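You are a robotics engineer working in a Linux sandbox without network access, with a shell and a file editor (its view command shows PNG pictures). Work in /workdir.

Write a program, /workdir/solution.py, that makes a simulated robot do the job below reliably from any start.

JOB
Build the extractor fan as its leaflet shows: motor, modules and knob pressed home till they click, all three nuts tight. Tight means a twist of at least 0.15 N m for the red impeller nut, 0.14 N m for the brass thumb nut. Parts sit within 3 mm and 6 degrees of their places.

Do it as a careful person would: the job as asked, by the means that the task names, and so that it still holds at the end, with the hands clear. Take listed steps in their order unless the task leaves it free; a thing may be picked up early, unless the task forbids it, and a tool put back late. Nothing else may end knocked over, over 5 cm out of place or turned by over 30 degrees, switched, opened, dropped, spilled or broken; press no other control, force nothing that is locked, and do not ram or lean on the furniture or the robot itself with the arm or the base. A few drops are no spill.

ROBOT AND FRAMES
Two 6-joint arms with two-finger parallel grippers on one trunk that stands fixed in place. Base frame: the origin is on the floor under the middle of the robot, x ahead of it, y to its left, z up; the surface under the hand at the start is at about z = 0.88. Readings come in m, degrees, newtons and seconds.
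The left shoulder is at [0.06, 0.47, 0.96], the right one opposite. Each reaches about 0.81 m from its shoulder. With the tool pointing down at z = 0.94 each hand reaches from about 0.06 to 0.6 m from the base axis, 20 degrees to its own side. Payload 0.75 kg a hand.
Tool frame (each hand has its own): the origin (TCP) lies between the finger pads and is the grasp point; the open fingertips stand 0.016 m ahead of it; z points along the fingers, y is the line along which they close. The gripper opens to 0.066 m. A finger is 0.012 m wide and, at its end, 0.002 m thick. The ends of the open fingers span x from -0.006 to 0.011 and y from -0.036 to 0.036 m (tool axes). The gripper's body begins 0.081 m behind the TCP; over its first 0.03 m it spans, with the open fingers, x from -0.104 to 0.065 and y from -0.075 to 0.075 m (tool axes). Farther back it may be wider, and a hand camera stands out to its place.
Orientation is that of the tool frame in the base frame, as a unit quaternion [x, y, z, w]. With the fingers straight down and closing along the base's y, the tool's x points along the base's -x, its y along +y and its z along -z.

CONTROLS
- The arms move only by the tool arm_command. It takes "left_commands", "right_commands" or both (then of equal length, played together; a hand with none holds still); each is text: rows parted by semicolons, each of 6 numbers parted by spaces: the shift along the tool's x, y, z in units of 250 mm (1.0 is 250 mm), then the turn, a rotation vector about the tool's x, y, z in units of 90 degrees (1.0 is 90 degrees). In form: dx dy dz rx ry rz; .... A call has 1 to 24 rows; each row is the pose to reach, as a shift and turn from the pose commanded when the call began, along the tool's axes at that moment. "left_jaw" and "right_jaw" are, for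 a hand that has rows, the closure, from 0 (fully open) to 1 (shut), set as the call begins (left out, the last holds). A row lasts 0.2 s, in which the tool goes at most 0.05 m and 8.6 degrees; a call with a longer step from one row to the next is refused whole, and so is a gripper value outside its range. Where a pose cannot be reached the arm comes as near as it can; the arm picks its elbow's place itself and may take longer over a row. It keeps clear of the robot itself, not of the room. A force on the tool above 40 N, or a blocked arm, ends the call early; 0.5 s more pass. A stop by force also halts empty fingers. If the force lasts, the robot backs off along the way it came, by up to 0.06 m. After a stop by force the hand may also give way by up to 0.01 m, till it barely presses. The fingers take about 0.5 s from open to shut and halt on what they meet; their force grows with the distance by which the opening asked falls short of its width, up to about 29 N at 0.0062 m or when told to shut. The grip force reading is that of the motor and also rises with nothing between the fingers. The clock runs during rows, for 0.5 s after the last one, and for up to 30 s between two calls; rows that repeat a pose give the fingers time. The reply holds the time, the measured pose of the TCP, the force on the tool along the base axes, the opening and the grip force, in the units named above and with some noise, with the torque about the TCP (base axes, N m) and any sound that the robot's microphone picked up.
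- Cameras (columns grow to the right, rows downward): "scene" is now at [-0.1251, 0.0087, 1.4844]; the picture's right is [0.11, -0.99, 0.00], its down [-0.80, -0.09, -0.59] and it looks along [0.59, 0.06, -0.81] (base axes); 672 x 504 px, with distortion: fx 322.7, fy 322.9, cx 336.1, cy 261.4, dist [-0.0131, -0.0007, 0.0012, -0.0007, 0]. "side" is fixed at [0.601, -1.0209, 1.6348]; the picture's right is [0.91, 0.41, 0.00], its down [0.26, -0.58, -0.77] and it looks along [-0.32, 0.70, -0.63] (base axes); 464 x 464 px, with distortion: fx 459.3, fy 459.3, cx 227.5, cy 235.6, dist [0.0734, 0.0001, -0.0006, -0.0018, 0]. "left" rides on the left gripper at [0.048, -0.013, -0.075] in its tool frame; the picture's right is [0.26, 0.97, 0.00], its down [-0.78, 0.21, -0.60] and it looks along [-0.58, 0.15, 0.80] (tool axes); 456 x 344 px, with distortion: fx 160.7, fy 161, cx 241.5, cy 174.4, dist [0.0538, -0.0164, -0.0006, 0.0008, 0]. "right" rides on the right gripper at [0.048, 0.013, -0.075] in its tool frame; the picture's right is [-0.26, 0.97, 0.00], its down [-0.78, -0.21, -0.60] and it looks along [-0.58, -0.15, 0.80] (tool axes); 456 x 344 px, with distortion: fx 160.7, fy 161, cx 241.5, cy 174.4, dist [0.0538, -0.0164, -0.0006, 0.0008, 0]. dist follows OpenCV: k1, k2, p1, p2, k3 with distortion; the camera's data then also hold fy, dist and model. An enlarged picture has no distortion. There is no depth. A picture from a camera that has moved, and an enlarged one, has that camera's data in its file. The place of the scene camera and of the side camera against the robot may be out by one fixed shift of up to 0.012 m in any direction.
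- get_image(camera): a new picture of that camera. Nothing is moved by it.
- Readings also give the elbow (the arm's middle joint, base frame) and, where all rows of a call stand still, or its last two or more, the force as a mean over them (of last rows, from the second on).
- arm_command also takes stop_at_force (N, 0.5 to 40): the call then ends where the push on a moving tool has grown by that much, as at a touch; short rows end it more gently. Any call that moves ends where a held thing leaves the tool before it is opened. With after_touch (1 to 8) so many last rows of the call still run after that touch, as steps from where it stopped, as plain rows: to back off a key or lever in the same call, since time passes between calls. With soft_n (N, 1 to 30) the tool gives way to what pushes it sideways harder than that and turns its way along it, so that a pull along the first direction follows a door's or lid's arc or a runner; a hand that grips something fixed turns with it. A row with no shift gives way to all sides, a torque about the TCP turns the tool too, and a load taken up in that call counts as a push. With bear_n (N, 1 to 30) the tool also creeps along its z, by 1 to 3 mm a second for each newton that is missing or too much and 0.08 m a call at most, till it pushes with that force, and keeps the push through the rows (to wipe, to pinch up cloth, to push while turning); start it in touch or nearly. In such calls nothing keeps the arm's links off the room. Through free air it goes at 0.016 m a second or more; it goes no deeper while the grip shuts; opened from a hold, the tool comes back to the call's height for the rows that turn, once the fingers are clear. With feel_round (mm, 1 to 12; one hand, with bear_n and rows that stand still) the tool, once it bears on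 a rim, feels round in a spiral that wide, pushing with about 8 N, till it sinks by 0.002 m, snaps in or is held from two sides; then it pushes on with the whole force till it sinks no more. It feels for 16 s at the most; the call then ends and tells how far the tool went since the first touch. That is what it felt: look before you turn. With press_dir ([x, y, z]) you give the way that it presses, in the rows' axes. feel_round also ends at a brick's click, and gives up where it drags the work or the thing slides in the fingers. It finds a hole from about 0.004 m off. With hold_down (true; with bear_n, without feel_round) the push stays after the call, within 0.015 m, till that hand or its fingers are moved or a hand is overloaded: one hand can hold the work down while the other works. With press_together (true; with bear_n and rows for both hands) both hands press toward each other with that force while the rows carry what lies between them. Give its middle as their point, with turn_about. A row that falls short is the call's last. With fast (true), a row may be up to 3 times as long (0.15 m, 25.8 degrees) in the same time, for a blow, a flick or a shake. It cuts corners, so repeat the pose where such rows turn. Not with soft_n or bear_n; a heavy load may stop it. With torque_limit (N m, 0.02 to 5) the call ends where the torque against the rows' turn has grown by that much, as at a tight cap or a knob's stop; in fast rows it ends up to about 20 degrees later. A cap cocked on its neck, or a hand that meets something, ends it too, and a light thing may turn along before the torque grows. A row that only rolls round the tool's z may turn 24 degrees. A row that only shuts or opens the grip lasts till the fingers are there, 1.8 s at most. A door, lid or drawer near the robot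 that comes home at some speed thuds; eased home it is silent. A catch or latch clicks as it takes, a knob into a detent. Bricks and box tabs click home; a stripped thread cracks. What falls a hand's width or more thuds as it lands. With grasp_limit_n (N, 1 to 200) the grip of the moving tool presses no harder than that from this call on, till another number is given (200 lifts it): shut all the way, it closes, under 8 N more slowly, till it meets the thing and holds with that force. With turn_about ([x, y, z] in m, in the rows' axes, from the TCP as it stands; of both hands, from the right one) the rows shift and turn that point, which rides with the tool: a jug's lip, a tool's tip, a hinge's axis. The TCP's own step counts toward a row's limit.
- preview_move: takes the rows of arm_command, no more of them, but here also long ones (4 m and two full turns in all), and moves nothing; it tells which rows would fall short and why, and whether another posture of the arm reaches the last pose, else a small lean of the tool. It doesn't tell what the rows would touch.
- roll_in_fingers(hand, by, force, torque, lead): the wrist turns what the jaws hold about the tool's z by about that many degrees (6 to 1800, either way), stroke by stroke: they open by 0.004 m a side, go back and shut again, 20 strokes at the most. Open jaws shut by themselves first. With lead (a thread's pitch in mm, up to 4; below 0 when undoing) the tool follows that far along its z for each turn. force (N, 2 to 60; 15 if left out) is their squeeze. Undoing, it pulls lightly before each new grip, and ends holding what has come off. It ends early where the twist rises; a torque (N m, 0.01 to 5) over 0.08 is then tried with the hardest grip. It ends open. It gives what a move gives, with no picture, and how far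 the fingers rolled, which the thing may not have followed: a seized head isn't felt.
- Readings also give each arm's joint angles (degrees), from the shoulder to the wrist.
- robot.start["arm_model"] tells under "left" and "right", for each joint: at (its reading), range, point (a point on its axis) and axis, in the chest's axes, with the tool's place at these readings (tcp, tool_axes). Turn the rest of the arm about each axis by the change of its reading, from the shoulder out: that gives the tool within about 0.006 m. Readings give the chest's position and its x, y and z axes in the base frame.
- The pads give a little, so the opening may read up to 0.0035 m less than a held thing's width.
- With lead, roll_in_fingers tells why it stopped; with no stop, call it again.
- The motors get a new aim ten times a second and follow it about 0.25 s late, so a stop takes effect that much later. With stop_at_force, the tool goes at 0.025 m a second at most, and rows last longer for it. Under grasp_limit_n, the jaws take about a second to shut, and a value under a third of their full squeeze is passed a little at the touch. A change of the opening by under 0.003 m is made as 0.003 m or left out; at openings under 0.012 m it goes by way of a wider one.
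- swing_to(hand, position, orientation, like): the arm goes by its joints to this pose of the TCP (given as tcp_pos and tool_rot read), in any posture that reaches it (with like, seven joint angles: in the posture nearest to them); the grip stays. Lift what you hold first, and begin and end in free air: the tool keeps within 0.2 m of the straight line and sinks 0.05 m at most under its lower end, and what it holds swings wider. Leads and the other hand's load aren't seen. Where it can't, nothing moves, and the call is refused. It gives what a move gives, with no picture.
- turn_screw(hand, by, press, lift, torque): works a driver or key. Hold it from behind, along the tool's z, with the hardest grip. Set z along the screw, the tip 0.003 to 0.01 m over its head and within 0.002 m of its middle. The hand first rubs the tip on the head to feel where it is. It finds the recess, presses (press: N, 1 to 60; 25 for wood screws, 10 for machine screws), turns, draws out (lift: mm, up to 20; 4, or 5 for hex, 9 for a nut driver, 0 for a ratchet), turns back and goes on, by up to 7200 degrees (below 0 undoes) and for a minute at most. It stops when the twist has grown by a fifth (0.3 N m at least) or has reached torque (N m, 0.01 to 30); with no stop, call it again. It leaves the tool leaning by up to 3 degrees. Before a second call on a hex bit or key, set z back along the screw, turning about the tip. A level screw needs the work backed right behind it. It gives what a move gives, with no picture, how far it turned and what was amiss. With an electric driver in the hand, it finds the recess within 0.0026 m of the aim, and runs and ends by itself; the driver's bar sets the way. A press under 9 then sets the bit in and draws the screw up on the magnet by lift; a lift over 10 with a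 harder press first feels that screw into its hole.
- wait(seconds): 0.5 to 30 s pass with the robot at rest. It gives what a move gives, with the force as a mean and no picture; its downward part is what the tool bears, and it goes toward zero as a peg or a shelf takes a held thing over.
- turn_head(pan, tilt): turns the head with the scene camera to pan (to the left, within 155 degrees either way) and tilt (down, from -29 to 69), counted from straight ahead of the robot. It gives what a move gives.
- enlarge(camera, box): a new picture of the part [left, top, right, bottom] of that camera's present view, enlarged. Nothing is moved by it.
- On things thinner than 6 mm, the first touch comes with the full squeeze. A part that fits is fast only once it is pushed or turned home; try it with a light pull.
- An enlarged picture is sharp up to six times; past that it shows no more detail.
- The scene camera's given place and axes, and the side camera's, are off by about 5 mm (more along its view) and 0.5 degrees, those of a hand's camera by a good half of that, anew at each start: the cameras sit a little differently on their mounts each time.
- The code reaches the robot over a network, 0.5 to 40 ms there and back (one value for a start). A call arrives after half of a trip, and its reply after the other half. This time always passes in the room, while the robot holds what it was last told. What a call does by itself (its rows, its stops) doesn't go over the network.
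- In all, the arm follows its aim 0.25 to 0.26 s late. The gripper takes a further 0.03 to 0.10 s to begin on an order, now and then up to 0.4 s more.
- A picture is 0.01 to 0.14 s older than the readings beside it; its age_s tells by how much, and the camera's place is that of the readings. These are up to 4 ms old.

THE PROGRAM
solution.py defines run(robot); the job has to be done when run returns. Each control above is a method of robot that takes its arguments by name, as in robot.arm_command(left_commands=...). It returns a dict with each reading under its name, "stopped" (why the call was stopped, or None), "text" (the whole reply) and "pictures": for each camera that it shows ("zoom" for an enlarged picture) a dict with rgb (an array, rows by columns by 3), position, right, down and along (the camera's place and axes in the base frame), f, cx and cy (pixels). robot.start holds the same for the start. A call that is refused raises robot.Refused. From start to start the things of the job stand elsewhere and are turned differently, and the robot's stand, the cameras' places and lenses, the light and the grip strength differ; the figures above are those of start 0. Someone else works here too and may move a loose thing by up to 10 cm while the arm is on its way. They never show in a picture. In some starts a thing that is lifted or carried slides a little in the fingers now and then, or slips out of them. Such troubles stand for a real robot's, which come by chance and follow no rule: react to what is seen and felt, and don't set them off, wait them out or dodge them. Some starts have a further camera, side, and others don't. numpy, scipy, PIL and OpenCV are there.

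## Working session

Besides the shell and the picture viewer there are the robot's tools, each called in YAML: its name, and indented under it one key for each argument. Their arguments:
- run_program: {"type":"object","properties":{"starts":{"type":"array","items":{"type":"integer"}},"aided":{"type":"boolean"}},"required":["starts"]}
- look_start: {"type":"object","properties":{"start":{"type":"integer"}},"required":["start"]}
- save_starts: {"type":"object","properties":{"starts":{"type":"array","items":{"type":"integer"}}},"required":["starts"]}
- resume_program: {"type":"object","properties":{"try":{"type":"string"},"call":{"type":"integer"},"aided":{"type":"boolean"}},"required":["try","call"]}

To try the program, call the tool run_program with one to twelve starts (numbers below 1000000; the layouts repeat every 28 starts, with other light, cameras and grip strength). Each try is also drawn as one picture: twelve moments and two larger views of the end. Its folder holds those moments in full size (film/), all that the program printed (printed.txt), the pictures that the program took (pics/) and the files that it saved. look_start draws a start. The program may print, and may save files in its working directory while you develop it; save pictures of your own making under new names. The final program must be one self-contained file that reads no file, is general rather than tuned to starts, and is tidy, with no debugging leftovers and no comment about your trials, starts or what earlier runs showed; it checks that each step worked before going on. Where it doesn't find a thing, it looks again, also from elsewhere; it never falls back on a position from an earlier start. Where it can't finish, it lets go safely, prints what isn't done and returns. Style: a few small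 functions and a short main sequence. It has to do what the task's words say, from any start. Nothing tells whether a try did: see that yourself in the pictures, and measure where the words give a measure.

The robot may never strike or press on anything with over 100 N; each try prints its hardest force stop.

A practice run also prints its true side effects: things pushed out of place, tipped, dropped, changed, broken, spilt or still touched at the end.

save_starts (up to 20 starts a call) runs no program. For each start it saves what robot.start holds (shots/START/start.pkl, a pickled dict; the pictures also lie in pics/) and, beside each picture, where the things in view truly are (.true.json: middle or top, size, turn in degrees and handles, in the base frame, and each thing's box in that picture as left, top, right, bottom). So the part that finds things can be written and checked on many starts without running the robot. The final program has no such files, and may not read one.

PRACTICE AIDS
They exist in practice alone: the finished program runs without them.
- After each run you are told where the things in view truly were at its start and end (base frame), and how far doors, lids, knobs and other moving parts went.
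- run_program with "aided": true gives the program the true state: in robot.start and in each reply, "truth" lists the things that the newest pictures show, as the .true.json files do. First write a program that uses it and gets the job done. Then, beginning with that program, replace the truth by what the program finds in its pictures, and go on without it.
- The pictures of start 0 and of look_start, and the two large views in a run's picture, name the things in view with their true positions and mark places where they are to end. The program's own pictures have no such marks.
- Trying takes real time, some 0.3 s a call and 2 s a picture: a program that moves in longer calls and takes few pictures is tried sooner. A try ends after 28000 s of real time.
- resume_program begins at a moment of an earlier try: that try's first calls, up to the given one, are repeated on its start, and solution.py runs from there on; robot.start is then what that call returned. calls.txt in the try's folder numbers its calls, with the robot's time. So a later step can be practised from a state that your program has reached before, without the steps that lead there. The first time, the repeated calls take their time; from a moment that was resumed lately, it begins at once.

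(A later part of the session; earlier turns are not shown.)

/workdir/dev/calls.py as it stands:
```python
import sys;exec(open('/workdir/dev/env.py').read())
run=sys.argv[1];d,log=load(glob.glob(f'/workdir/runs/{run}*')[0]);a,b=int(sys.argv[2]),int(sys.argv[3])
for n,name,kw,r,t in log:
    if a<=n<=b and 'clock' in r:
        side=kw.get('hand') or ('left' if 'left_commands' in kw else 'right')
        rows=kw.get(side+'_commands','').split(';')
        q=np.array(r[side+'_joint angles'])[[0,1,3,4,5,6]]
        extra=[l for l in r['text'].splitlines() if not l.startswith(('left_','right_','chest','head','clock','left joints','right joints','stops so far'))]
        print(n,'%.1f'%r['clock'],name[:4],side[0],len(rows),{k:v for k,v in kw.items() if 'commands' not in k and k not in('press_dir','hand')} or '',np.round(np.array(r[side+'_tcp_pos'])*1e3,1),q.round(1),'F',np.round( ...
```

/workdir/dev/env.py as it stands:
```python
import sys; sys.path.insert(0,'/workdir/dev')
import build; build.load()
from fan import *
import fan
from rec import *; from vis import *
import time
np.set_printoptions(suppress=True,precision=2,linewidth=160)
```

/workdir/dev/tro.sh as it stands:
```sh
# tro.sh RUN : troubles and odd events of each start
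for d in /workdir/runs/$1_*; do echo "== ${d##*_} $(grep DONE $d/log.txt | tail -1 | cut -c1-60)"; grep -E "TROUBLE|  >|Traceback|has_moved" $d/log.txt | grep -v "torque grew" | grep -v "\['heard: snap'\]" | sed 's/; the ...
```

run_program:
  starts: [14,15,16,17,18,19,20,69]

```text
start 14: the program ran to its end; ended at 1368 s after 1029 calls; force stops 0; side effects: none; picture: runs/045_start14/film.png
truly, at the start (base frame, m): fan housing middle [0.478, 0.057, 0.934], turned -179.0 degrees; grey duct ring middle [0.527, -0.155, 0.913], turned -90.0 degrees; black impeller middle [0.498, -0.295, 0.903], turned -101.0 degrees; fan cover middle [0.539, 0.325, 0.922], turned -51.0 degrees; fan motor middle [0.375, -0.316, 0.911], turned -90.0 degrees; red impeller nut middle [0.454, -0.042, 0.897], turned -103.0 degrees; blue timer module middle [0.537, 0.155, 0.931], turned -90.0 degrees; green humidity module middle [0.377, 0.247, 0.898], turned 134.0 degrees; yellow capacitor middle [0.503, 0.177, 0.899], turned -21.0 degrees; brass thumb nut middle [0.399, -0.168, 0.895], turned 58.0 degrees; brass thumb nut middle [0.366, -0.224, 0.892], turned 71.0 degrees; blue timer knob middle [0.575, -0.355, 0.896], turned 121.0 degrees; fan parts board middle [0.482, 0.01, 0.884], turned -90.0 degrees; tooth mug middle [0.644, 0.165, 0.928], turned 0.0 degrees; toothbrush middle [0.621, -0.035, 0.888], turned -92.0 degrees; toothbrush middle [0.654, -0.025, 0.888], turned -88.0 degrees
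truly, at the end (base frame, m): fan housing middle [0.486, -0.184, 0.934], turned 86.0 degrees; grey duct ring middle [0.484, -0.211, 0.917], turned -124.0 degrees; black impeller middle [0.485, -0.211, 0.931], turned 171.0 degrees; fan cover middle [0.487, -0.184, 0.948], turned 86.0 degrees; fan motor middle [0.484, -0.211, 0.924], turned -124.0 degrees; red impeller nut middle [0.484, -0.211, 0.953], turned 164.0 degrees; blue timer module middle [0.493, -0.125, 0.936], turned -94.0 degrees; green humidity module middle [0.449, -0.135, 0.915], turned 87.0 degrees; yellow capacitor middle [0.532, -0.129, 0.914], turned 151.0 degrees; brass thumb nut middle [0.441, -0.106, 0.974], turned 3.0 degrees; brass thumb nut middle [0.531, -0.262, 0.974], turned 67.0 degrees; blue timer knob middle [0.494, -0.125, 0.977], turned -124.0 degrees; fan leaflet middle [0.476, -0.61, 1.013], turned -91.0 degrees
truly, parts that move: ultraviolet steriliser start button slides from 0 (shut) to 3 (open) mm: -0 at the start, -0 to -0 on the way, -0 at the end; ultrasonic cleaner start button slides from 0 (shut) to 3 (open) mm: -0 at the start, -0 to -0 on the way, -0 at the end; counter top left drawer slides from 0 (shut) to 391 (open) mm: 0 at the start, 0 to 0 on the way, 0 at the end; sensor soap dispenser power button slides from 0 (shut) to 3 (open) mm: -0 at the start, -0 to -0 on the way, -0 at the end; ultrasonic cleaner lid turns from 0 (shut) to 98 (open) degrees: -0 at the start, -0 to -0 on the way, -0 at the end
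The fan is built.

start 15: the program ran to its end; ended at 527 s after 492 calls; force stops 0; side effects: none; picture: runs/045_start15/film.png
truly, at the start (base frame, m): fan housing middle [0.432, 0.02, 0.934], turned -90.0 degrees; grey duct ring middle [0.493, -0.169, 0.913], turned 89.0 degrees; black impeller middle [0.484, -0.284, 0.903], turned -90.0 degrees; fan cover middle [0.432, 0.29, 0.922], turned -90.0 degrees; fan motor middle [0.37, -0.125, 0.92], turned -90.0 degrees; red impeller nut middle [0.329, -0.196, 0.897], turned 92.0 degrees; blue timer module middle [0.487, 0.155, 0.931], turned -90.0 degrees; green humidity module middle [0.533, -0.057, 0.898], turned 30.0 degrees; yellow capacitor middle [0.338, -0.007, 0.899], turned -176.0 degrees; brass thumb nut middle [0.334, -0.261, 0.895], turned 89.0 degrees; brass thumb nut middle [0.445, -0.357, 0.895], turned -150.0 degrees; blue timer knob middle [0.396, -0.379, 0.889], turned -179.0 degrees; fan parts board middle [0.432, 0.01, 0.884], turned -90.0 degrees; tooth mug middle [0.594, 0.165, 0.928], turned 0.0 degrees; toothbrush middle [0.571, -0.035, 0.888], turned -92.0 degrees; toothbrush middle [0.604, -0.025, 0.888], turned -88.0 degrees
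truly, at the end (base frame, m): fan housing middle [0.434, 0.024, 0.934], turned -90.0 degrees; grey duct ring middle [0.434, 0.051, 0.917], turned 166.0 degrees; black impeller middle [0.433, 0.051, 0.931], turned 5.0 degrees; fan cover middle [0.432, 0.29, 0.922], turned -90.0 degrees; fan motor middle [0.434, 0.051, 0.924], turned -60.0 degrees; red impeller nut middle [0.329, -0.196, 0.897], turned 92.0 degrees; blue timer module middle [0.487, 0.155, 0.931], turned -90.0 degrees; green humidity module middle [0.533, -0.057, 0.898], turned 30.0 degrees; yellow capacitor middle [0.336, -0.008, 0.899], turned -141.0 degrees; brass thumb nut middle [0.334, -0.261, 0.895], turned 89.0 degrees; brass thumb nut middle [0.445, -0.357, 0.895], turned -150.0 degrees; blue timer knob middle [0.396, -0.379, 0.889], turned -179.0 degrees; fan leaflet middle [0.417, -0.632, 1.013], turned -91.0 degrees
truly, parts that move: ultraviolet steriliser start button slides from 0 (shut) to 3 (open) mm: -0 at the start, -0 to -0 on the way, -0 at the end; ultrasonic cleaner start button slides from 0 (shut) to 3 (open) mm: -0 at the start, -0 to -0 on the way, -0 at the end; sensor soap dispenser power button slides from 0 (shut) to 3 (open) mm: -0 at the start, -0 to -0 on the way, -0 at the end; counter top left drawer slides from 0 (shut) to 391 (open) mm: 0 at the start, 0 to 0 on the way, 0 at the end; electric toothbrush button slides from 0 (shut) to 3 (open) mm: -0 at the start, -0 to -0 on the way, -0 at the end; washing machine start button slides from 0 (shut) to 3 (open) mm: -0 at the start, -0 to -0 on the way, -0 at the end
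the impeller is not to be found
Not done: impeller, red nut, humidity module, capacitor, timer module, cover, brass nut, brass nut, knob

start 16: the program ran to its end; ended at 101 s after 126 calls; force stops 0; side effects: none; picture: runs/045_start16/film.png
truly, at the start (base frame, m): fan housing middle [0.482, 0.07, 0.934], turned -90.0 degrees; grey duct ring middle [0.527, -0.105, 0.913], turned -90.0 degrees; black impeller middle [0.534, -0.234, 0.903], turned -90.0 degrees; fan cover middle [0.451, 0.388, 0.922], turned -59.0 degrees; fan motor middle [0.381, -0.075, 0.911], turned 152.0 degrees; red impeller nut middle [0.365, -0.145, 0.893], turned -104.0 degrees; blue timer module middle [0.537, 0.205, 0.931], turned -90.0 degrees; green humidity module middle [0.361, 0.202, 0.894], turned 6.0 degrees; yellow capacitor middle [0.448, 0.184, 0.899], turned 128.0 degrees; brass thumb nut middle [0.429, -0.289, 0.895], turned -111.0 degrees; brass thumb nut middle [0.375, -0.282, 0.895], turned 70.0 degrees; blue timer knob middle [0.446, -0.13, 0.896], turned 12.0 degrees; fan parts board middle [0.482, 0.06, 0.884], turned -90.0 degrees; tooth mug middle [0.644, 0.215, 0.928], turned 0.0 degrees; toothbrush middle [0.621, 0.015, 0.888], turned -92.0 degrees; dental retainer middle [0.639, -0.15, 0.885], turned 0.0 degrees
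truly, at the end (base frame, m): fan housing middle [0.482, 0.07, 0.934], turned -90.0 degrees; grey duct ring middle [0.527, -0.105, 0.913], turned -90.0 degrees; black impeller middle [0.534, -0.234, 0.903], turned -90.0 degrees; fan cover middle [0.451, 0.388, 0.922], turned -59.0 degrees; fan motor middle [0.381, -0.075, 0.911], turned 152.0 degrees; red impeller nut middle [0.365, -0.145, 0.893], turned -104.0 degrees; blue timer module middle [0.537, 0.205, 0.931], turned -90.0 degrees; green humidity module middle [0.361, 0.202, 0.894], turned 6.0 degrees; yellow capacitor middle [0.448, 0.184, 0.899], turned 128.0 degrees; brass thumb nut middle [0.429, -0.289, 0.895], turned -111.0 degrees; brass thumb nut middle [0.375, -0.282, 0.895], turned 70.0 degrees; blue timer knob middle [0.446, -0.13, 0.896], turned 12.0 degrees; fan leaflet middle [0.473, -0.602, 1.013], turned -88.0 degrees
there is no way to bring the duct ring home
Not done: duct ring, motor, impeller, red nut, humidity module, capacitor, timer module, cover, brass nut, brass nut, knob

start 17: the program ran to its end; ended at 123 s after 140 calls; force stops 0; side effects: none; picture: runs/045_start17/film.png
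truly, at the start (base frame, m): fan housing middle [0.482, 0.07, 0.934], turned -90.0 degrees; grey duct ring middle [0.527, -0.105, 0.913], turned -90.0 degrees; black impeller middle [0.534, -0.234, 0.903], turned -90.0 degrees; fan cover middle [0.541, 0.389, 0.922], turned -98.0 degrees; fan motor middle [0.425, -0.091, 0.911], turned 0.0 degrees; red impeller nut middle [0.45, -0.194, 0.897], turned -77.0 degrees; blue timer module middle [0.537, 0.205, 0.931], turned -90.0 degrees; green humidity module middle [0.381, -0.002, 0.898], turned 87.0 degrees; yellow capacitor middle [0.383, 0.269, 0.899], turned 55.0 degrees; brass thumb nut middle [0.385, -0.31, 0.895], turned 86.0 degrees; brass thumb nut middle [0.433, -0.3, 0.895], turned -77.0 degrees; blue timer knob middle [0.456, -0.252, 0.896], turned -70.0 degrees; fan parts board middle [0.482, 0.06, 0.884], turned -90.0 degrees; tooth mug middle [0.644, 0.215, 0.928], turned 0.0 degrees; toothbrush middle [0.621, 0.015, 0.888], turned -92.0 degrees; dental retainer middle [0.639, -0.15, 0.885], turned 0.0 degrees
truly, at the end (base frame, m): fan housing middle [0.482, 0.07, 0.934], turned -90.0 degrees; grey duct ring middle [0.527, -0.105, 0.913], turned -90.0 degrees; black impeller middle [0.534, -0.234, 0.903], turned -90.0 degrees; fan cover middle [0.541, 0.389, 0.922], turned -98.0 degrees; fan motor middle [0.425, -0.091, 0.911], turned 0.0 degrees; red impeller nut middle [0.45, -0.194, 0.897], turned -77.0 degrees; blue timer module middle [0.537, 0.205, 0.931], turned -90.0 degrees; green humidity module middle [0.381, -0.002, 0.898], turned 87.0 degrees; yellow capacitor middle [0.383, 0.269, 0.899], turned 55.0 degrees; brass thumb nut middle [0.385, -0.31, 0.895], turned 86.0 degrees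; brass thumb nut middle [0.433, -0.3, 0.895], turned -77.0 degrees; blue timer knob middle [0.456, -0.252, 0.896], turned -70.0 degrees; fan leaflet middle [0.471, -0.553, 1.013], turned -90.0 degrees
truly, parts that move: ultraviolet steriliser start button slides from 0 (shut) to 3 (open) mm: -0 at the start, -0 to -0 on the way, -0 at the end
there is no way to bring the duct ring home
Not done: duct ring, motor, impeller, red nut, humidity module, capacitor, timer module, cover, brass nut, brass nut, knob

start 18: the program ran to its end; ended at 1180 s after 863 calls; force stops 0; side effects: none; picture: runs/045_start18/film.png
truly, at the start (base frame, m): fan housing middle [0.382, -0.13, 0.934], turned -90.0 degrees; grey duct ring middle [0.427, -0.305, 0.913], turned -90.0 degrees; black impeller middle [0.404, -0.44, 0.903], turned -126.0 degrees; fan cover middle [0.34, 0.134, 0.922], turned -101.0 degrees; fan motor middle [0.32, -0.275, 0.92], turned -90.0 degrees; red impeller nut middle [0.476, -0.211, 0.897], turned -85.0 degrees; blue timer module middle [0.437, 0.005, 0.931], turned -90.0 degrees; green humidity module middle [0.486, 0.14, 0.898], turned 173.0 degrees; yellow capacitor middle [0.276, -0.041, 0.899], turned 35.0 degrees; brass thumb nut middle [0.48, -0.102, 0.895], turned -158.0 degrees; brass thumb nut middle [0.55, -0.311, 0.886], turned 56.0 degrees; blue timer knob middle [0.277, -0.382, 0.896], turned -179.0 degrees; fan parts board middle [0.382, -0.14, 0.884], turned -90.0 degrees; tooth mug middle [0.544, 0.015, 0.928], turned 0.0 degrees; toothbrush middle [0.521, -0.185, 0.888], turned -92.0 degrees; toothbrush middle [0.554, -0.175, 0.888], turned -88.0 degrees
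truly, at the end (base frame, m): fan housing middle [0.381, -0.128, 0.934], turned -92.0 degrees; grey duct ring middle [0.382, -0.102, 0.917], turned -30.0 degrees; black impeller middle [0.382, -0.1, 0.931], turned -94.0 degrees; fan cover middle [0.381, -0.128, 0.948], turned -93.0 degrees; fan motor middle [0.382, -0.101, 0.924], turned 138.0 degrees; red impeller nut middle [0.382, -0.101, 0.953], turned 169.0 degrees; blue timer module middle [0.376, -0.188, 0.935], turned 88.0 degrees; green humidity module middle [0.419, -0.177, 0.915], turned -92.0 degrees; yellow capacitor middle [0.336, -0.184, 0.914], turned -48.0 degrees; brass thumb nut middle [0.428, -0.205, 0.974], turned 40.0 degrees; brass thumb nut middle [0.334, -0.051, 0.974], turned 90.0 degrees; blue timer knob middle [0.375, -0.188, 0.977], turned -153.0 degrees; fan parts board middle [0.382, -0.14, 0.884], turned -90.0 degrees
truly, parts that move: electric toothbrush button slides from 0 (shut) to 3 (open) mm: -0 at the start, -0 to -0 on the way, -0 at the end; ultraviolet steriliser start button slides from 0 (shut) to 3 (open) mm: -0 at the start, -0 to -0 on the way, -0 at the end; counter top left drawer slides from 0 (shut) to 391 (open) mm: 0 at the start, 0 to 0 on the way, 0 at the end; ultrasonic cleaner start button slides from 0 (shut) to 3 (open) mm: -0 at the start, -0 to -0 on the way, -0 at the end; sensor soap dispenser power button slides from 0 (shut) to 3 (open) mm: -0 at the start, -0 to -0 on the way, -0 at the end; washing machine start button slides from 0 (shut) to 3 (open) mm: -0 at the start, -0 to -0 on the way, -0 at the end
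The fan is built.

start 19: the program ran to its end; ended at 1104 s after 839 calls; force stops 0; side effects: none; picture: runs/045_start19/film.png
truly, at the start (base frame, m): fan housing middle [0.375, -0.129, 0.934], turned -90.0 degrees; grey duct ring middle [0.421, -0.304, 0.913], turned -90.0 degrees; black impeller middle [0.388, -0.425, 0.903], turned 101.0 degrees; fan cover middle [0.472, 0.17, 0.921], turned -103.0 degrees; fan motor middle [0.274, -0.261, 0.911], turned 166.0 degrees; red impeller nut middle [0.279, -0.373, 0.897], turned -114.0 degrees; blue timer module middle [0.43, 0.006, 0.931], turned -90.0 degrees; green humidity module middle [0.271, -0.011, 0.898], turned 35.0 degrees; yellow capacitor middle [0.469, -0.013, 0.899], turned 66.0 degrees; brass thumb nut middle [0.343, -0.26, 0.895], turned -92.0 degrees; brass thumb nut middle [0.52, -0.355, 0.891], turned 53.0 degrees; blue timer knob middle [0.278, -0.466, 0.896], turned 26.0 degrees; fan parts board middle [0.375, -0.139, 0.884], turned -90.0 degrees; tooth mug middle [0.544, 0.015, 0.928], turned 0.0 degrees; toothbrush middle [0.521, -0.185, 0.888], turned -92.0 degrees; toothbrush middle [0.554, -0.175, 0.888], turned -88.0 degrees
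truly, at the end (base frame, m): fan housing middle [0.374, -0.131, 0.934], turned -91.0 degrees; grey duct ring middle [0.375, -0.104, 0.917], turned -46.0 degrees; black impeller middle [0.375, -0.104, 0.931], turned 130.0 degrees; fan cover middle [0.374, -0.13, 0.948], turned -91.0 degrees; fan motor middle [0.374, -0.104, 0.924], turned 54.0 degrees; red impeller nut middle [0.374, -0.104, 0.953], turned -116.0 degrees; blue timer module middle [0.371, -0.19, 0.935], turned -91.0 degrees; green humidity module middle [0.413, -0.178, 0.915], turned -92.0 degrees; yellow capacitor middle [0.33, -0.188, 0.914], turned 58.0 degrees; brass thumb nut middle [0.423, -0.207, 0.974], turned -161.0 degrees; brass thumb nut middle [0.326, -0.054, 0.974], turned 81.0 degrees; blue timer knob middle [0.37, -0.19, 0.977], turned -11.0 degrees; fan parts board middle [0.375, -0.139, 0.884], turned -90.0 degrees
truly, parts that move: ultraviolet steriliser start button slides from 0 (shut) to 3 (open) mm: -0 at the start, -0 to -0 on the way, -0 at the end; ultrasonic cleaner start button slides from 0 (shut) to 3 (open) mm: -0 at the start, -0 to -0 on the way, -0 at the end; counter top left drawer slides from 0 (shut) to 391 (open) mm: 0 at the start, 0 to 0 on the way, 0 at the end; washing machine start button slides from 0 (shut) to 3 (open) mm: -0 at the start, -0 to -0 on the way, -0 at the end; sensor soap dispenser power button slides from 0 (shut) to 3 (open) mm: -0 at the start, -0 to -0 on the way, -0 at the end
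The fan is built.

start 20: the program ran to its end; ended at 456 s after 402 calls; force stops 0; side effects: none; picture: runs/045_start20/film.png
truly, at the start (base frame, m): fan housing middle [0.482, 0.02, 0.934], turned -90.0 degrees; grey duct ring middle [0.527, -0.155, 0.913], turned -90.0 degrees; black impeller middle [0.506, -0.324, 0.903], turned 161.0 degrees; fan cover middle [0.5, 0.325, 0.922], turned -156.0 degrees; fan motor middle [0.42, -0.125, 0.92], turned -90.0 degrees; red impeller nut middle [0.737, -0.195, 0.888], turned 29.0 degrees; blue timer module middle [0.537, 0.155, 0.931], turned -90.0 degrees; green humidity module middle [0.356, -0.018, 0.892], turned -90.0 degrees; yellow capacitor middle [0.392, 0.088, 0.899], turned 2.0 degrees; brass thumb nut middle [0.361, -0.413, 0.886], turned -176.0 degrees; brass thumb nut middle [0.361, -0.159, 0.886], turned 108.0 degrees; blue timer knob middle [0.609, -0.165, 0.887], turned -99.0 degrees; fan parts board middle [0.482, 0.01, 0.884], turned -90.0 degrees; tooth mug middle [0.644, 0.165, 0.928], turned 0.0 degrees; toothbrush middle [0.621, -0.035, 0.888], turned -92.0 degrees; dental retainer middle [0.639, -0.2, 0.885], turned 0.0 degrees
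truly, at the end (base frame, m): fan housing middle [0.476, -0.136, 0.934], turned -89.0 degrees; grey duct ring middle [0.476, -0.109, 0.917], turned -40.0 degrees; black impeller middle [0.475, -0.109, 0.931], turned -56.0 degrees; fan cover middle [0.5, 0.325, 0.922], turned -156.0 degrees; fan motor middle [0.476, -0.109, 0.924], turned -44.0 degrees; red impeller nut middle [0.737, -0.195, 0.888], turned 29.0 degrees; blue timer module middle [0.537, 0.155, 0.931], turned -90.0 degrees; green humidity module middle [0.356, -0.018, 0.892], turned -90.0 degrees; yellow capacitor middle [0.395, 0.088, 0.899], turned 3.0 degrees; brass thumb nut middle [0.361, -0.413, 0.886], turned -176.0 degrees; brass thumb nut middle [0.361, -0.159, 0.886], turned 108.0 degrees; blue timer knob middle [0.609, -0.165, 0.887], turned -99.0 degrees; fan leaflet middle [0.484, -0.605, 1.013], turned -90.0 degrees
truly, parts that move: ultraviolet steriliser start button slides from 0 (shut) to 3 (open) mm: -0 at the start, -0 to -0 on the way, -0 at the end; electric toothbrush button slides from 0 (shut) to 3 (open) mm: -0 at the start, -0 to -0 on the way, -0 at the end; ultrasonic cleaner start button slides from 0 (shut) to 3 (open) mm: -0 at the start, -0 to -0 on the way, -0 at the end; sensor soap dispenser power button slides from 0 (shut) to 3 (open) mm: -0 at the start, -0 to -0 on the way, -0 at the end; washing machine start button slides from 0 (shut) to 3 (open) mm: -0 at the start, -0 to -0 on the way, -0 at the end; counter top left drawer slides from 0 (shut) to 391 (open) mm: 0 at the start, 0 to 0 on the way, 0 at the end
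the red nut is not to be found
Not done: red nut, humidity module, capacitor, timer module, cover, brass nut, brass nut, knob

start 69: the program ran to its end; ended at 1156 s after 885 calls; force stops 0; side effects: none; picture: runs/045_start69/film.png
truly, at the start (base frame, m): fan housing middle [0.332, 0.02, 0.934], turned -90.0 degrees; grey duct ring middle [0.39, -0.139, 0.913], turned -2.0 degrees; black impeller middle [0.384, -0.284, 0.903], turned -90.0 degrees; fan cover middle [0.374, 0.336, 0.922], turned 37.0 degrees; fan motor middle [0.235, -0.147, 0.911], turned -66.0 degrees; red impeller nut middle [0.275, -0.235, 0.897], turned -139.0 degrees; blue timer module middle [0.387, 0.155, 0.931], turned -90.0 degrees; green humidity module middle [0.235, 0.012, 0.898], turned 8.0 degrees; yellow capacitor middle [0.258, 0.19, 0.899], turned 54.0 degrees; brass thumb nut middle [0.228, -0.2, 0.895], turned -25.0 degrees; brass thumb nut middle [0.215, -0.254, 0.892], turned 37.0 degrees; blue timer knob middle [0.309, -0.316, 0.896], turned -128.0 degrees; fan parts board middle [0.332, 0.01, 0.884], turned -90.0 degrees; tooth mug middle [0.494, 0.165, 0.928], turned 0.0 degrees; toothbrush middle [0.471, -0.035, 0.888], turned -92.0 degrees; sensor soap dispenser power button middle [0.609, 0.315, 1.054], slid to -0.0 (shut 0.0, open 0.003)
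truly, at the end (base frame, m): fan housing middle [0.34, -0.115, 0.934], turned -88.0 degrees; grey duct ring middle [0.339, -0.087, 0.917], turned 45.0 degrees; black impeller middle [0.337, -0.087, 0.931], turned -11.0 degrees; fan cover middle [0.339, -0.114, 0.948], turned -88.0 degrees; fan motor middle [0.338, -0.088, 0.924], turned -160.0 degrees; red impeller nut middle [0.338, -0.088, 0.953], turned -133.0 degrees; blue timer module middle [0.34, -0.175, 0.935], turned -88.0 degrees; green humidity module middle [0.382, -0.16, 0.915], turned -88.0 degrees; yellow capacitor middle [0.299, -0.174, 0.914], turned -179.0 degrees; brass thumb nut middle [0.393, -0.188, 0.974], turned -34.0 degrees; brass thumb nut middle [0.287, -0.042, 0.974], turned -122.0 degrees; blue timer knob middle [0.341, -0.175, 0.977], turned 169.0 degrees; fan leaflet middle [0.322, -0.618, 1.013], turned -92.0 degrees; spectacles middle [0.479, -0.345, 0.901], turned -90.0 degrees
truly, parts that move: sensor soap dispenser power button slides from 0 (shut) to 3 (open) mm: -0 at the start, -0 to -0 on the way, -0 at the end; ultrasonic cleaner start button slides from 0 (shut) to 3 (open) mm: -0 at the start, -0 to -0 on the way, -0 at the end; ultraviolet steriliser start button slides from 0 (shut) to 3 (open) mm: -0 at the start, -0 to -0 on the way, -0 at the end; counter top left drawer slides from 0 (shut) to 391 (open) mm: 0 at the start, 0 to 0 on the way, 0 at the end; electric toothbrush button slides from 0 (shut) to 3 (open) mm: -0 at the start, -0 to -0 on the way, -0 at the end
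The fan is built.
```

```bash
cd /workdir; bash dev/tro.sh 045 | uniq -f2 | head -50; sed -n '/DONE motor/,$p' runs/045_start15/log.txt | grep -v -E "settle|   housing" | cut -c1-140 | sed -n '10,42p'
```

```text
== start14 #1028 1365 build_on DONE knob real 2616 cpu 138
#343 415 TROUBLE look_at the red nut is not where it was 0.16
#348 423 has_moved red nut
== start15 #192 208 build_on DONE motor real 341 cpu 44
#84 83 TROUBLE look_at the duct ring is not where it was 0.12
#89 91 has_moved duct ring
#297 340 TROUBLE inspect the impeller is not where it seemed to be 0.19
#351 386 TROUBLE mount the impeller is not to be found 0.19
#419 451 TROUBLE mount the impeller is not to be found 0.14
#489 519 TROUBLE mount the impeller is not to be found 0.16
== start16 #46 35 get_ready DONE  real 90 cpu 18
#72 57 TROUBLE plan there is no way to bring the duct ring home 0.58
#89 70 TROUBLE plan there is no way to bring the duct ring home 0.60
#106 82 TROUBLE plan there is no way to bring the duct ring home 0.63
#123 94 TROUBLE plan there is no way to bring the duct ring home 0.60
== start17 #59 59 get_ready DONE  real 136 cpu 32
#86 79 TROUBLE plan there is no way to bring the duct ring home 0.63
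#103 92 TROUBLE plan there is no way to bring the duct ring home 0.62
#137 116 TROUBLE plan there is no way to bring the duct ring home 0.61
== start18 #862 1178 build_on DONE knob real 2120 cpu 136
#137 137 TROUBLE look_at the motor is not where it was 0.11
#142 142 has_moved motor
#385 472 TROUBLE look_at the humidity module is not where it was 0.62
#402 497 TROUBLE look_at the humidity module is not where it was 0.76
#419 522 TROUBLE look_at the humidity module is not where it was 0.73
== start19 #838 1101 build_on DONE knob real 1977 cpu 118
#236   > ['heard: pop']
== start20 #243 275 build_on DONE impeller real 424 cpu 48
#282 323 TROUBLE mount the red nut is not to be found 0.26
#317 360 TROUBLE inspect the red nut is not where it seemed to be 0.23
#357 405 TROUBLE mount the red nut is not to be found 0.31
#399 451 TROUBLE mount the red nut is not to be found 0.27
== start69 #884 1153 build_on DONE knob real 2328 cpu 124
#137 140 TROUBLE look_at the motor is not where it was 0.10
#142 146 has_moved motor
#277   > ['heard: pop']
#216 231 look_in_hand 0.44 n=225 gap 30.9 [ 0.9  0.1 -0.6] mm [-0.1  1.6  0. ] deg
#217 231 place_seen 0.61 [ 2.7  2.5 67.5] mm [-0.4 -1.3 -0. ] deg
#219 233 look_in_hand 0.47 n=225 gap 30.9 [ 0.8  0.1 -0.6] mm [0.1 2.  0. ] deg
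#220 233 place_seen 0.59 [ 0.4  0.3 44.3] mm [-0.3 -0.9  0. ] deg
#222 237 height_above [ 0.7 -0.3 38. ]
#224 238 look_in_hand 0.46 n=225 gap 30.9 [ 0.6  0.2 -0.6] mm [ 0.1  2.1 -0. ] deg
#225 238 place_seen 0.60 [ 1.7 -1.4 47.2] mm [-0.1 -0.3  0. ] deg
#227 240 look_in_hand 0.45 n=226 gap 30.9 [ 0.6  0.2 -0.6] mm [-0.   2.2  0. ] deg
#228 240 place_seen 0.60 [ 1.1 -1.9 48.6] mm [-0.3 -0.3 -0. ] deg
#243 260 dip_in [-2.9  3.5]
#245 266 height_above [ 0.4  0.6 38.5]
#247 268 look_in_hand 0.45 n=226 gap 30.9 [ 0.6  0.2 -0.6] mm [-0.1  2.3 -0. ] deg
#248 268 place_seen 0.60 [-2.2 -3.3 48. ] mm [ 0.4  0.1 -0. ] deg
#250 270 look_in_hand 0.45 n=226 gap 30.9 [ 0.6  0.2 -0.6] mm [-0.1  2.3  0. ] deg
#251 270 place_seen 0.61 [ 0.4 -2.  48.3] mm [-0.1 -0.2  0. ] deg
#253 273 height_above [ 1.5  2.9 37.9]
#255 275 look_in_hand 0.46 n=226 gap 30.9 [-0.   0.  -0.5] mm [-0.1  3.9  0. ] deg
#256 275 place_seen 0.60 [-2.2  0.1 45.7] mm [-0.4 -0.9 -0. ] deg
#258 276 look_in_hand 0.43 n=226 gap 30.9 [-0.2  0.1 -0.5] mm [-0.1  4.3  0. ] deg
#259 276 place_seen 0.62 [ 0.2 -0.5 50.1] mm [-0.4 -0.4  0. ] deg
#264 287 dip_in [-0.9 -1.2]
#265 292 height_above [ 1.   0.1 36.6]
#266 294 height_above [ 0.8  0.3 36.4]
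#268 295 look_in_hand 0.44 n=226 gap 30.9 [-0.3  0.1 -0.5] mm [-0.1  4.5 -0. ] deg
#269 295 place_seen 0.62 [ 1.4 -1.6 46.2] mm [0.3 0.3 0. ] deg
#271 298 look_in_hand 0.42 n=226 gap 30.9 [-0.4  0.1 -0.5] mm [-0.   4.6  0. ] deg
#272 298 place_seen 0.62 [ 0.7 -0.6 48.7] mm [ 0.  -0.2 -0. ] deg
#274 301 height_above [ 0.7  1.2 38.3]
#276 302 look_in_hand 0.44 n=225 gap 30.9 [-0.3  0.1 -0.5] mm [-0.1  4.6  0. ] deg
#277 302 place_seen 0.61 [-0.4 -0.2 44.6] mm [-0.1  0.1  0. ] deg
#279 304 look_in_hand 0.45 n=225 gap 30.9 [-0.4  0.1 -0.5] mm [-0.1  4.7  0. ] deg
#280 304 place_seen 0.61 [ 0.7 -0.1 45.5] mm [-0.2 -0.3  0. ] deg
#287 318 dip_in [2.3 1.7]
```

View /workdir/runs/045_start20/film.png

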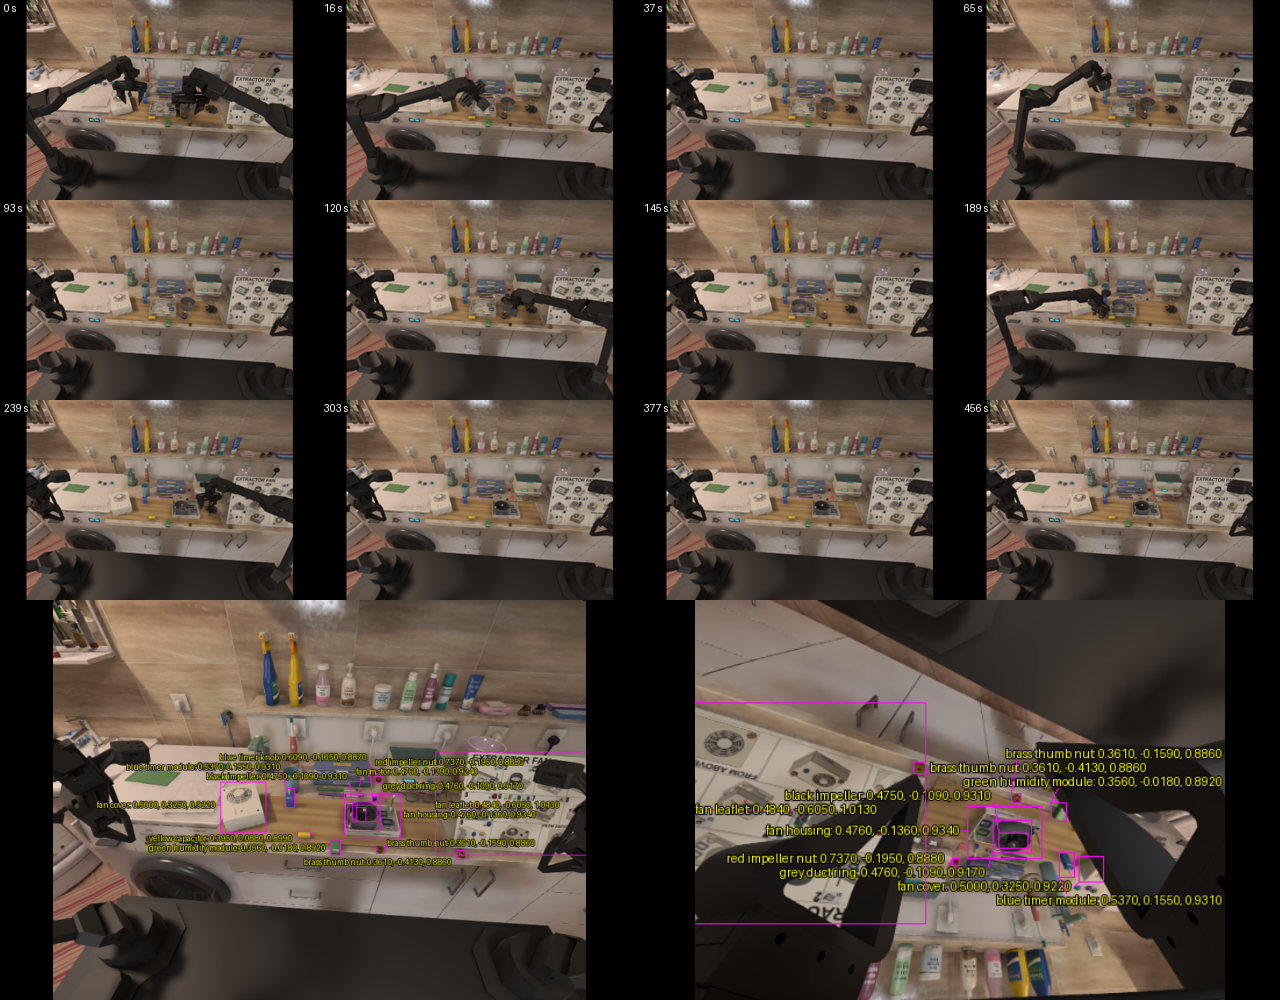

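```bash
cd /workdir && cat dev/pics.py dev/replay.py; python dev/calls.py 045_start20 30 36 | cut -c1-120; python dev/pics.py w=640 c=2 045_start20 33 34 && cp /tmp/m.png /tmp/m1.png; sed -n '/DONE motor/,$p' runs/045_start15/log.txt | grep -v -E "settle|   housing" | cut -c1-140 | sed -n '43,60p'; python dev/pics.py w=456 c=3 045_start15 297
```

```text
"pics.py RUN_START call.. : sheet of the pictures taken at (or just before) these calls; w=300 c=4 set width and columns"
import sys;exec(open('/workdir/dev/env.py').read())
import rec
os.path.exists('/tmp/m.png') and os.remove('/tmp/m.png')
ims=[];lab=[];w=330;c=3
for a in sys.argv[1:]:
    if '=' in a: exec(a);continue
    if '_' in a: d=f'/workdir/runs/{a}';sh={n:f for n,f,*_ in rec.shots(d)};continue
    n=max(k for k in sh if k<=int(a))
    im=cv2.imread(sh[n])[...,::-1];k=w/im.shape[1];ims.append(cv2.resize(np.clip(im*1.3,0,255).astype(np.uint8),None,fx=k,fy=k,interpolation=cv2.INTER_AREA));lab.append(n)
sheet(ims,c,labels=lab)
"replay.py RUN_START [upto]: replays a recorded run offline with the present code (while the calls stay the same)"
import sys;exec(open('/workdir/dev/env.py').read())
import shim
class End(BaseException): pass
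def replay(run,upto,ck=None,quiet=True):
    d=glob.glob(f'/workdir/runs/{run}')[0];r=shim.Replay(d)
    class R:
        Refused=r.Refused;start=r.start;_t0=time.time()
        n=property(lambda s:r.n)
        def __getattr__(s,name):
            def call(**k):
                if r.n>=upto: raise End
                return getattr(r,name)(**k)
            return call
    robot=R();shim.log=(lambda *a:0) if quiet else print
    if not hasattr(fan,'_traced'): shim.trace();fan._traced=1
    shim.save=lambda *a:0
    if ck:
        rig=shim.restore(robot,glob.glob(f'/workdir/runs/{ck}' if '/' in str(ck) else f'{d}/ck_{ck:04d}*')[0])
        if '/' not in str(ck): r.n=ck;rig.base=0;rig.reply=[l[3] for l in r.log[:ck+1] if 'left_tcp_pos' in l[3]][-1]
    else: rig=Rig(robot)
    try:
        if not ck: fan.persist(rig,fan.get_ready)
        for p in rig.parts:
            if not p.done: fan.persist(rig,fan.build_on,p)
    except End: pass
    return rig
if __name__=='__main__': replay(sys.argv[1],int(sys.argv[2]),int(sys.argv[3]) if sys.argv[3:] else None,False)
30 31.1 arm_ r 13  [ 139.5 -384.5 1172.7] [ 35.2 -44.5 103.7   7.6 113.6   0.1] F [ 5.  0. -1.] M [ 0.26 -0.22  0.03] g6
#288 323 height_above [-1.6 -0.8 34. ]
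#289 324 height_above [-1.4 -0.8 33.9]
#289 324 enter 
#294 332 insert clicks 1
#296 340 look_from_above left at [433  50 928] q [-38.  34.  45. -19.  93. -82.]
   rec impeller 0.12
#297 340 TROUBLE inspect the impeller is not where it seemed to be 0.19
PRINT the impeller is not where it seemed to be; trying again
   rec impeller 0.09
   rec impeller 0.10
#314 346 locate False impeller none
#315 353 look_from_above left at [470  53 901] q [-45.  30.  54.   0.  81.  -0.]
   rec impeller 0.08
   rec impeller 0.00
#318 353 locate False impeller none
#319 356 look_from_above left at [521 368 901] q [-12.  24.  64.  -1.  93.  30.]
   rec impeller 0.00
   rec impeller 0.00
```

View /tmp/m1.png

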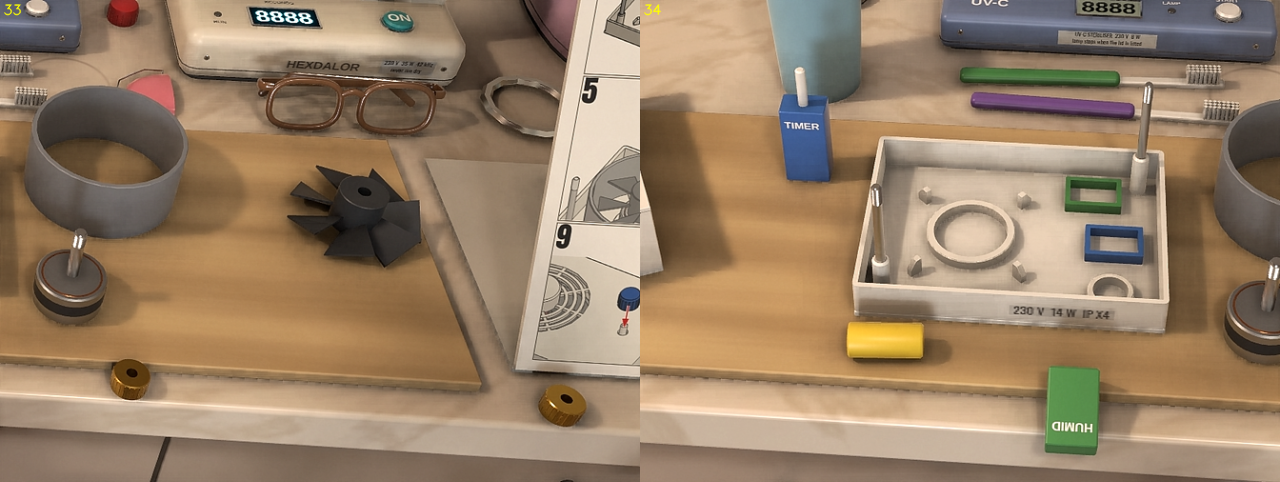

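View /tmp/m.png

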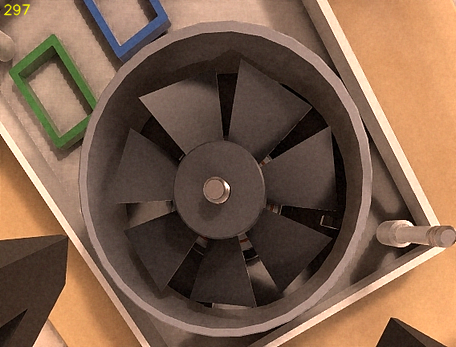

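```bash
cd /workdir && sed -n '/DONE red nut/,/DONE humid/p' runs/045_start18/log.txt | grep -E "inspect|plan|look_at" | cut -c1-150 | head -16; python dev/pics.py w=300 c=4 045_start18 383 385 402 419; cat runs/04[45]*/log.txt runs/039*/log.txt | grep " look_at " | grep -v TROUBLE | sed -E 's/.* look_at . ([a-z ]+) ([0-9.]+) c([0-9.]+).*/\1;\2;\3/' | python -c "
import sys,collections,numpy as np
D=collections.defaultdict(list)
for l in sys.stdin:
    n,a,b=l.strip().split(';');D[n].append((float(a),float(b)))
for n,v in D.items():
    v=np.array(v);print(n,len(v),'score',np.sort(v[:,0])[:3],np.median(v[:,0]),'colour',np.sort(v[:,1])[:4],np.median(v[:,1]))"
```

```text
#360 427 inspect humidity module [493 138 900] up [ 0.12  0.99 -0.  ] v2.6 m0 [0.66 0.63]
#360 427 plan humidity module: left lean -40 h 33 q [-19.  34.  84. -57.  64. -74.] stop [451.4  46.2 889. ]
#362 437 look_at l humidity module 0.68 c0.53 n=276 at [493.8 138.5 900.8] up [ 0.12  0.99 -0.01]
#364 439 look_at l humidity module 0.69 c0.50 n=276 at [494.  138.8 901.3] up [0.12 0.99 0.  ]
#380 460 look_at l humidity module 0.59 c0.26 n=276 at [452.5  46.  913.7] up [-0.01 -0.    1.  ]
#380 460 plan humidity module: right lean -40 h 33 q [ 44.  44.  55.  34.  56. -59.] stop [ 409.4 -268.8  889. ]
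#383 470 look_at r humidity module 0.47 c0.17 n=120 at [452.3  42.6 912. ] up [ 0.02 -0.    1.  ]
#385 472 TROUBLE look_at the humidity module is not where it was 0.62
#397 484 inspect humidity module [453  44 912] up [-0. -0.  1.] v7.6 m0 [0.52 0.4 ]
#397 484 plan humidity module: right lean -40 h 33 q [ 44.  43.  57.  34.  54. -58.] stop [ 409.4 -268.8  889. ]
#400 496 look_at r humidity module 0.56 c0.07 n=80 at [452.3  42.4 912. ] up [0.01 0.   1.  ]
#402 497 TROUBLE look_at the humidity module is not where it was 0.76
#414 509 inspect humidity module [453  44 912] up [-0. -0.  1.] v8.9 m0 [0.52 0.39]
#414 509 plan humidity module: right lean -40 h 33 q [ 44.  43.  57.  34.  54. -58.] stop [ 409.4 -268.8  889. ]
#417 520 look_at r humidity module 0.56 c0.08 n=81 at [452.4  42.5 912. ] up [0. 0. 1.]
#419 522 TROUBLE look_at the humidity module is not where it was 0.73
duct ring 44 score [0.57 0.57 0.57] 0.645 colour [0.1  0.14 0.14 0.16] 0.275
motor 119 score [0.6  0.61 0.61] 0.67 colour [0.05 0.06 0.07 0.07] 0.21
impeller 45 score [0.44 0.47 0.47] 0.57 colour [0.28 0.35 0.36 0.38] 0.53
red nut 65 score [0.55 0.56 0.59] 0.71 colour [0.2  0.29 0.31 0.31] 0.54
humidity module 126 score [0.46 0.47 0.49] 0.59 colour [0.07 0.08 0.11 0.12] 0.48
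capacitor 108 score [0.51 0.55 0.58] 0.7 colour [0.07 0.1  0.1  0.12] 0.415
timer module 72 score [0.52 0.52 0.54] 0.6 colour [0.14 0.14 0.15 0.15] 0.415
cover 72 score [0.67 0.7  0.72] 0.775 colour [0.22 0.24 0.26 0.26] 0.46
brass nut 100 score [0.53 0.56 0.57] 0.7 colour [0.32 0.38 0.39 0.4 ] 0.64
knob 36 score [0.55 0.55 0.56] 0.665 colour [0.11 0.21 0.21 0.21] 0.415
```

View /tmp/m.png

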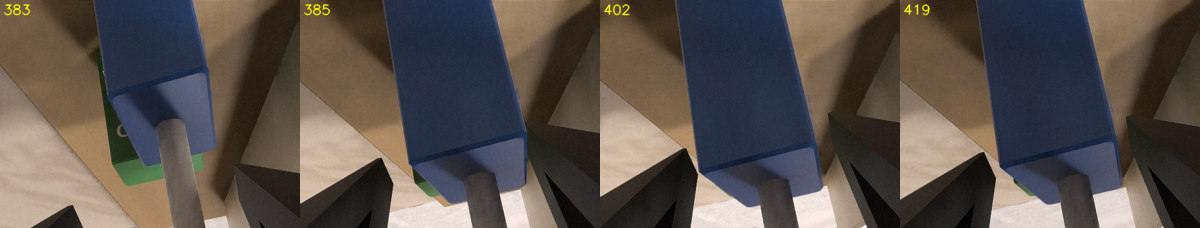

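```bash
cd /workdir && cat dev/mosaic.py | head -60; cat dev/vis.py | head -30
```

```text
"Offline scene camera made of the 6x tiles of run 022."
exec(open('/workdir/dev/top.py').read().split("if __name__")[0])
import rec
class Mosaic:
    class Refused(Exception): pass
    def __init__(s,start):
        d=pickle.load(open(f'/workdir/data/mosaic{start}.pkl','rb'));s.n=0
        s.start,s.full,s.truth,s.tiles,s.mid=(d[k] for k in('start','full','truth','tiles','mid'));s.first=s.start['pictures']['scene']
        s.start['truth']=s.truth;s.start.update({k:v for k,v in d['last'].items() if k not in('pictures','truth')})
    def get_image(s,camera): s.n+=1;return {'text':'','pictures':{'scene':s.full}}
    def enlarge(s,camera,box):
        s.n+=1;H,W=s.tiles[0]['rgb'].shape[:2];k=W/(box[2]-box[0]);F=s.full
        p=dict(s.tiles[0]);p.update(f=F['f']*k,cx=(F['cx']-box[0])*k,cy=(F['cy']-box[1])*k);p.pop('fy',0)
        out=np.zeros((H,W,3),np.float32)
        for t in [F,*s.tiles]:
            a=t['f']/p['f'];src=t['rgb'].astype(np.float32)
            if a>1.2: src=cv2.GaussianBlur(src,(0,0),.45*np.sqrt(a*a-1))
            M=np.array([[a,0,t['cx']-a*p['cx']],[0,a,t['cy']-a*p['cy']]])
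            w=cv2.warpAffine(src,M,(W,H),flags=cv2.INTER_LINEAR|cv2.WARP_INVERSE_MAP,borderMode=cv2.BORDER_REPLICATE)
            m=cv2.warpAffine(np.ones(src.shape[:2],np.float32),M,(W,H),flags=cv2.INTER_NEAREST|cv2.WARP_INVERSE_MAP)>.5
            out[m]=w[m]
        if k<5: out+=np.random.default_rng(s.n).normal(0,2,out.shape)
        p['rgb']=out.clip(0,255).astype(np.uint8);return {'text':'','pictures':{'zoom':p}}
STARTS=(28,29,30,31,32,33,34,36,37,38,39,40,41)
def ref_rig(s):
    r=Mosaic(s);rig=Rig(r);d=pickle.load(open(f'/workdir/data/ref{s}.pkl','rb'));rig.board=d['board'];rig.lenses['scene'].camera=d['camera']
    for p,T in zip((rig.housing,*rig.parts),d['poses']): p.T=T
    return rig
import cv2, numpy as np
def draw(view,items,scale=2,crop=None,others=()):
    im=cv2.resize(np.clip(view.rgb*1.25,0,255).astype(np.uint8),None,fx=scale,fy=scale,interpolation=cv2.INTER_CUBIC)
    for k,(shape,T) in enumerate(items):
        p,a=view.outline(shape,T,[i for j,i in enumerate(items) if j!=k]+list(others))
        if not len(p): continue
        uv,n=view.trace(p,a,T)
        for u in uv:
            cv2.circle(im,tuple(((u+.5)*scale*16-8).astype(int)),12,[(255,0,0),(0,255,0),(0,255,255),(255,0,255),(255,255,0)][k%5],-1,cv2.LINE_AA,4)
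    if crop is not None:
        x0,y0,x1,y1=[max(int(c*scale),0) for c in crop]; im=im[y0:y1,x0:x1]
    return im
def sheet(ims,cols=3,out='/tmp/m.png',labels=None):
    h=max(i.shape[0] for i in ims);w=max(i.shape[1] for i in ims);cols=min(cols,len(ims))
    W=np.zeros((h*((len(ims)+cols-1)//cols),w*cols,3),np.uint8)
    for k,i in enumerate(ims):
        i=np.ascontiguousarray(i)
        if labels: cv2.putText(i,str(labels[k]),(3,14),0,.45,(255,255,0),1,cv2.LINE_AA)
        W[h*(k//cols):h*(k//cols)+i.shape[0],w*(k%cols):w*(k%cols)+i.shape[1]]=i
    cv2.imwrite(out,W[...,::-1])
def crop(v,p,T,o=(),size=250,k=1.3):
    from fan import apply
    c=v.project(apply(T,p.middle));r=v.scale(apply(T,p.middle))*p.radius*k
    im=draw(v,[(p.shape,T)],3,(*(c-r),*(c+r)),o);return cv2.resize(im,(size,size),interpolation=cv2.INTER_AREA)
```

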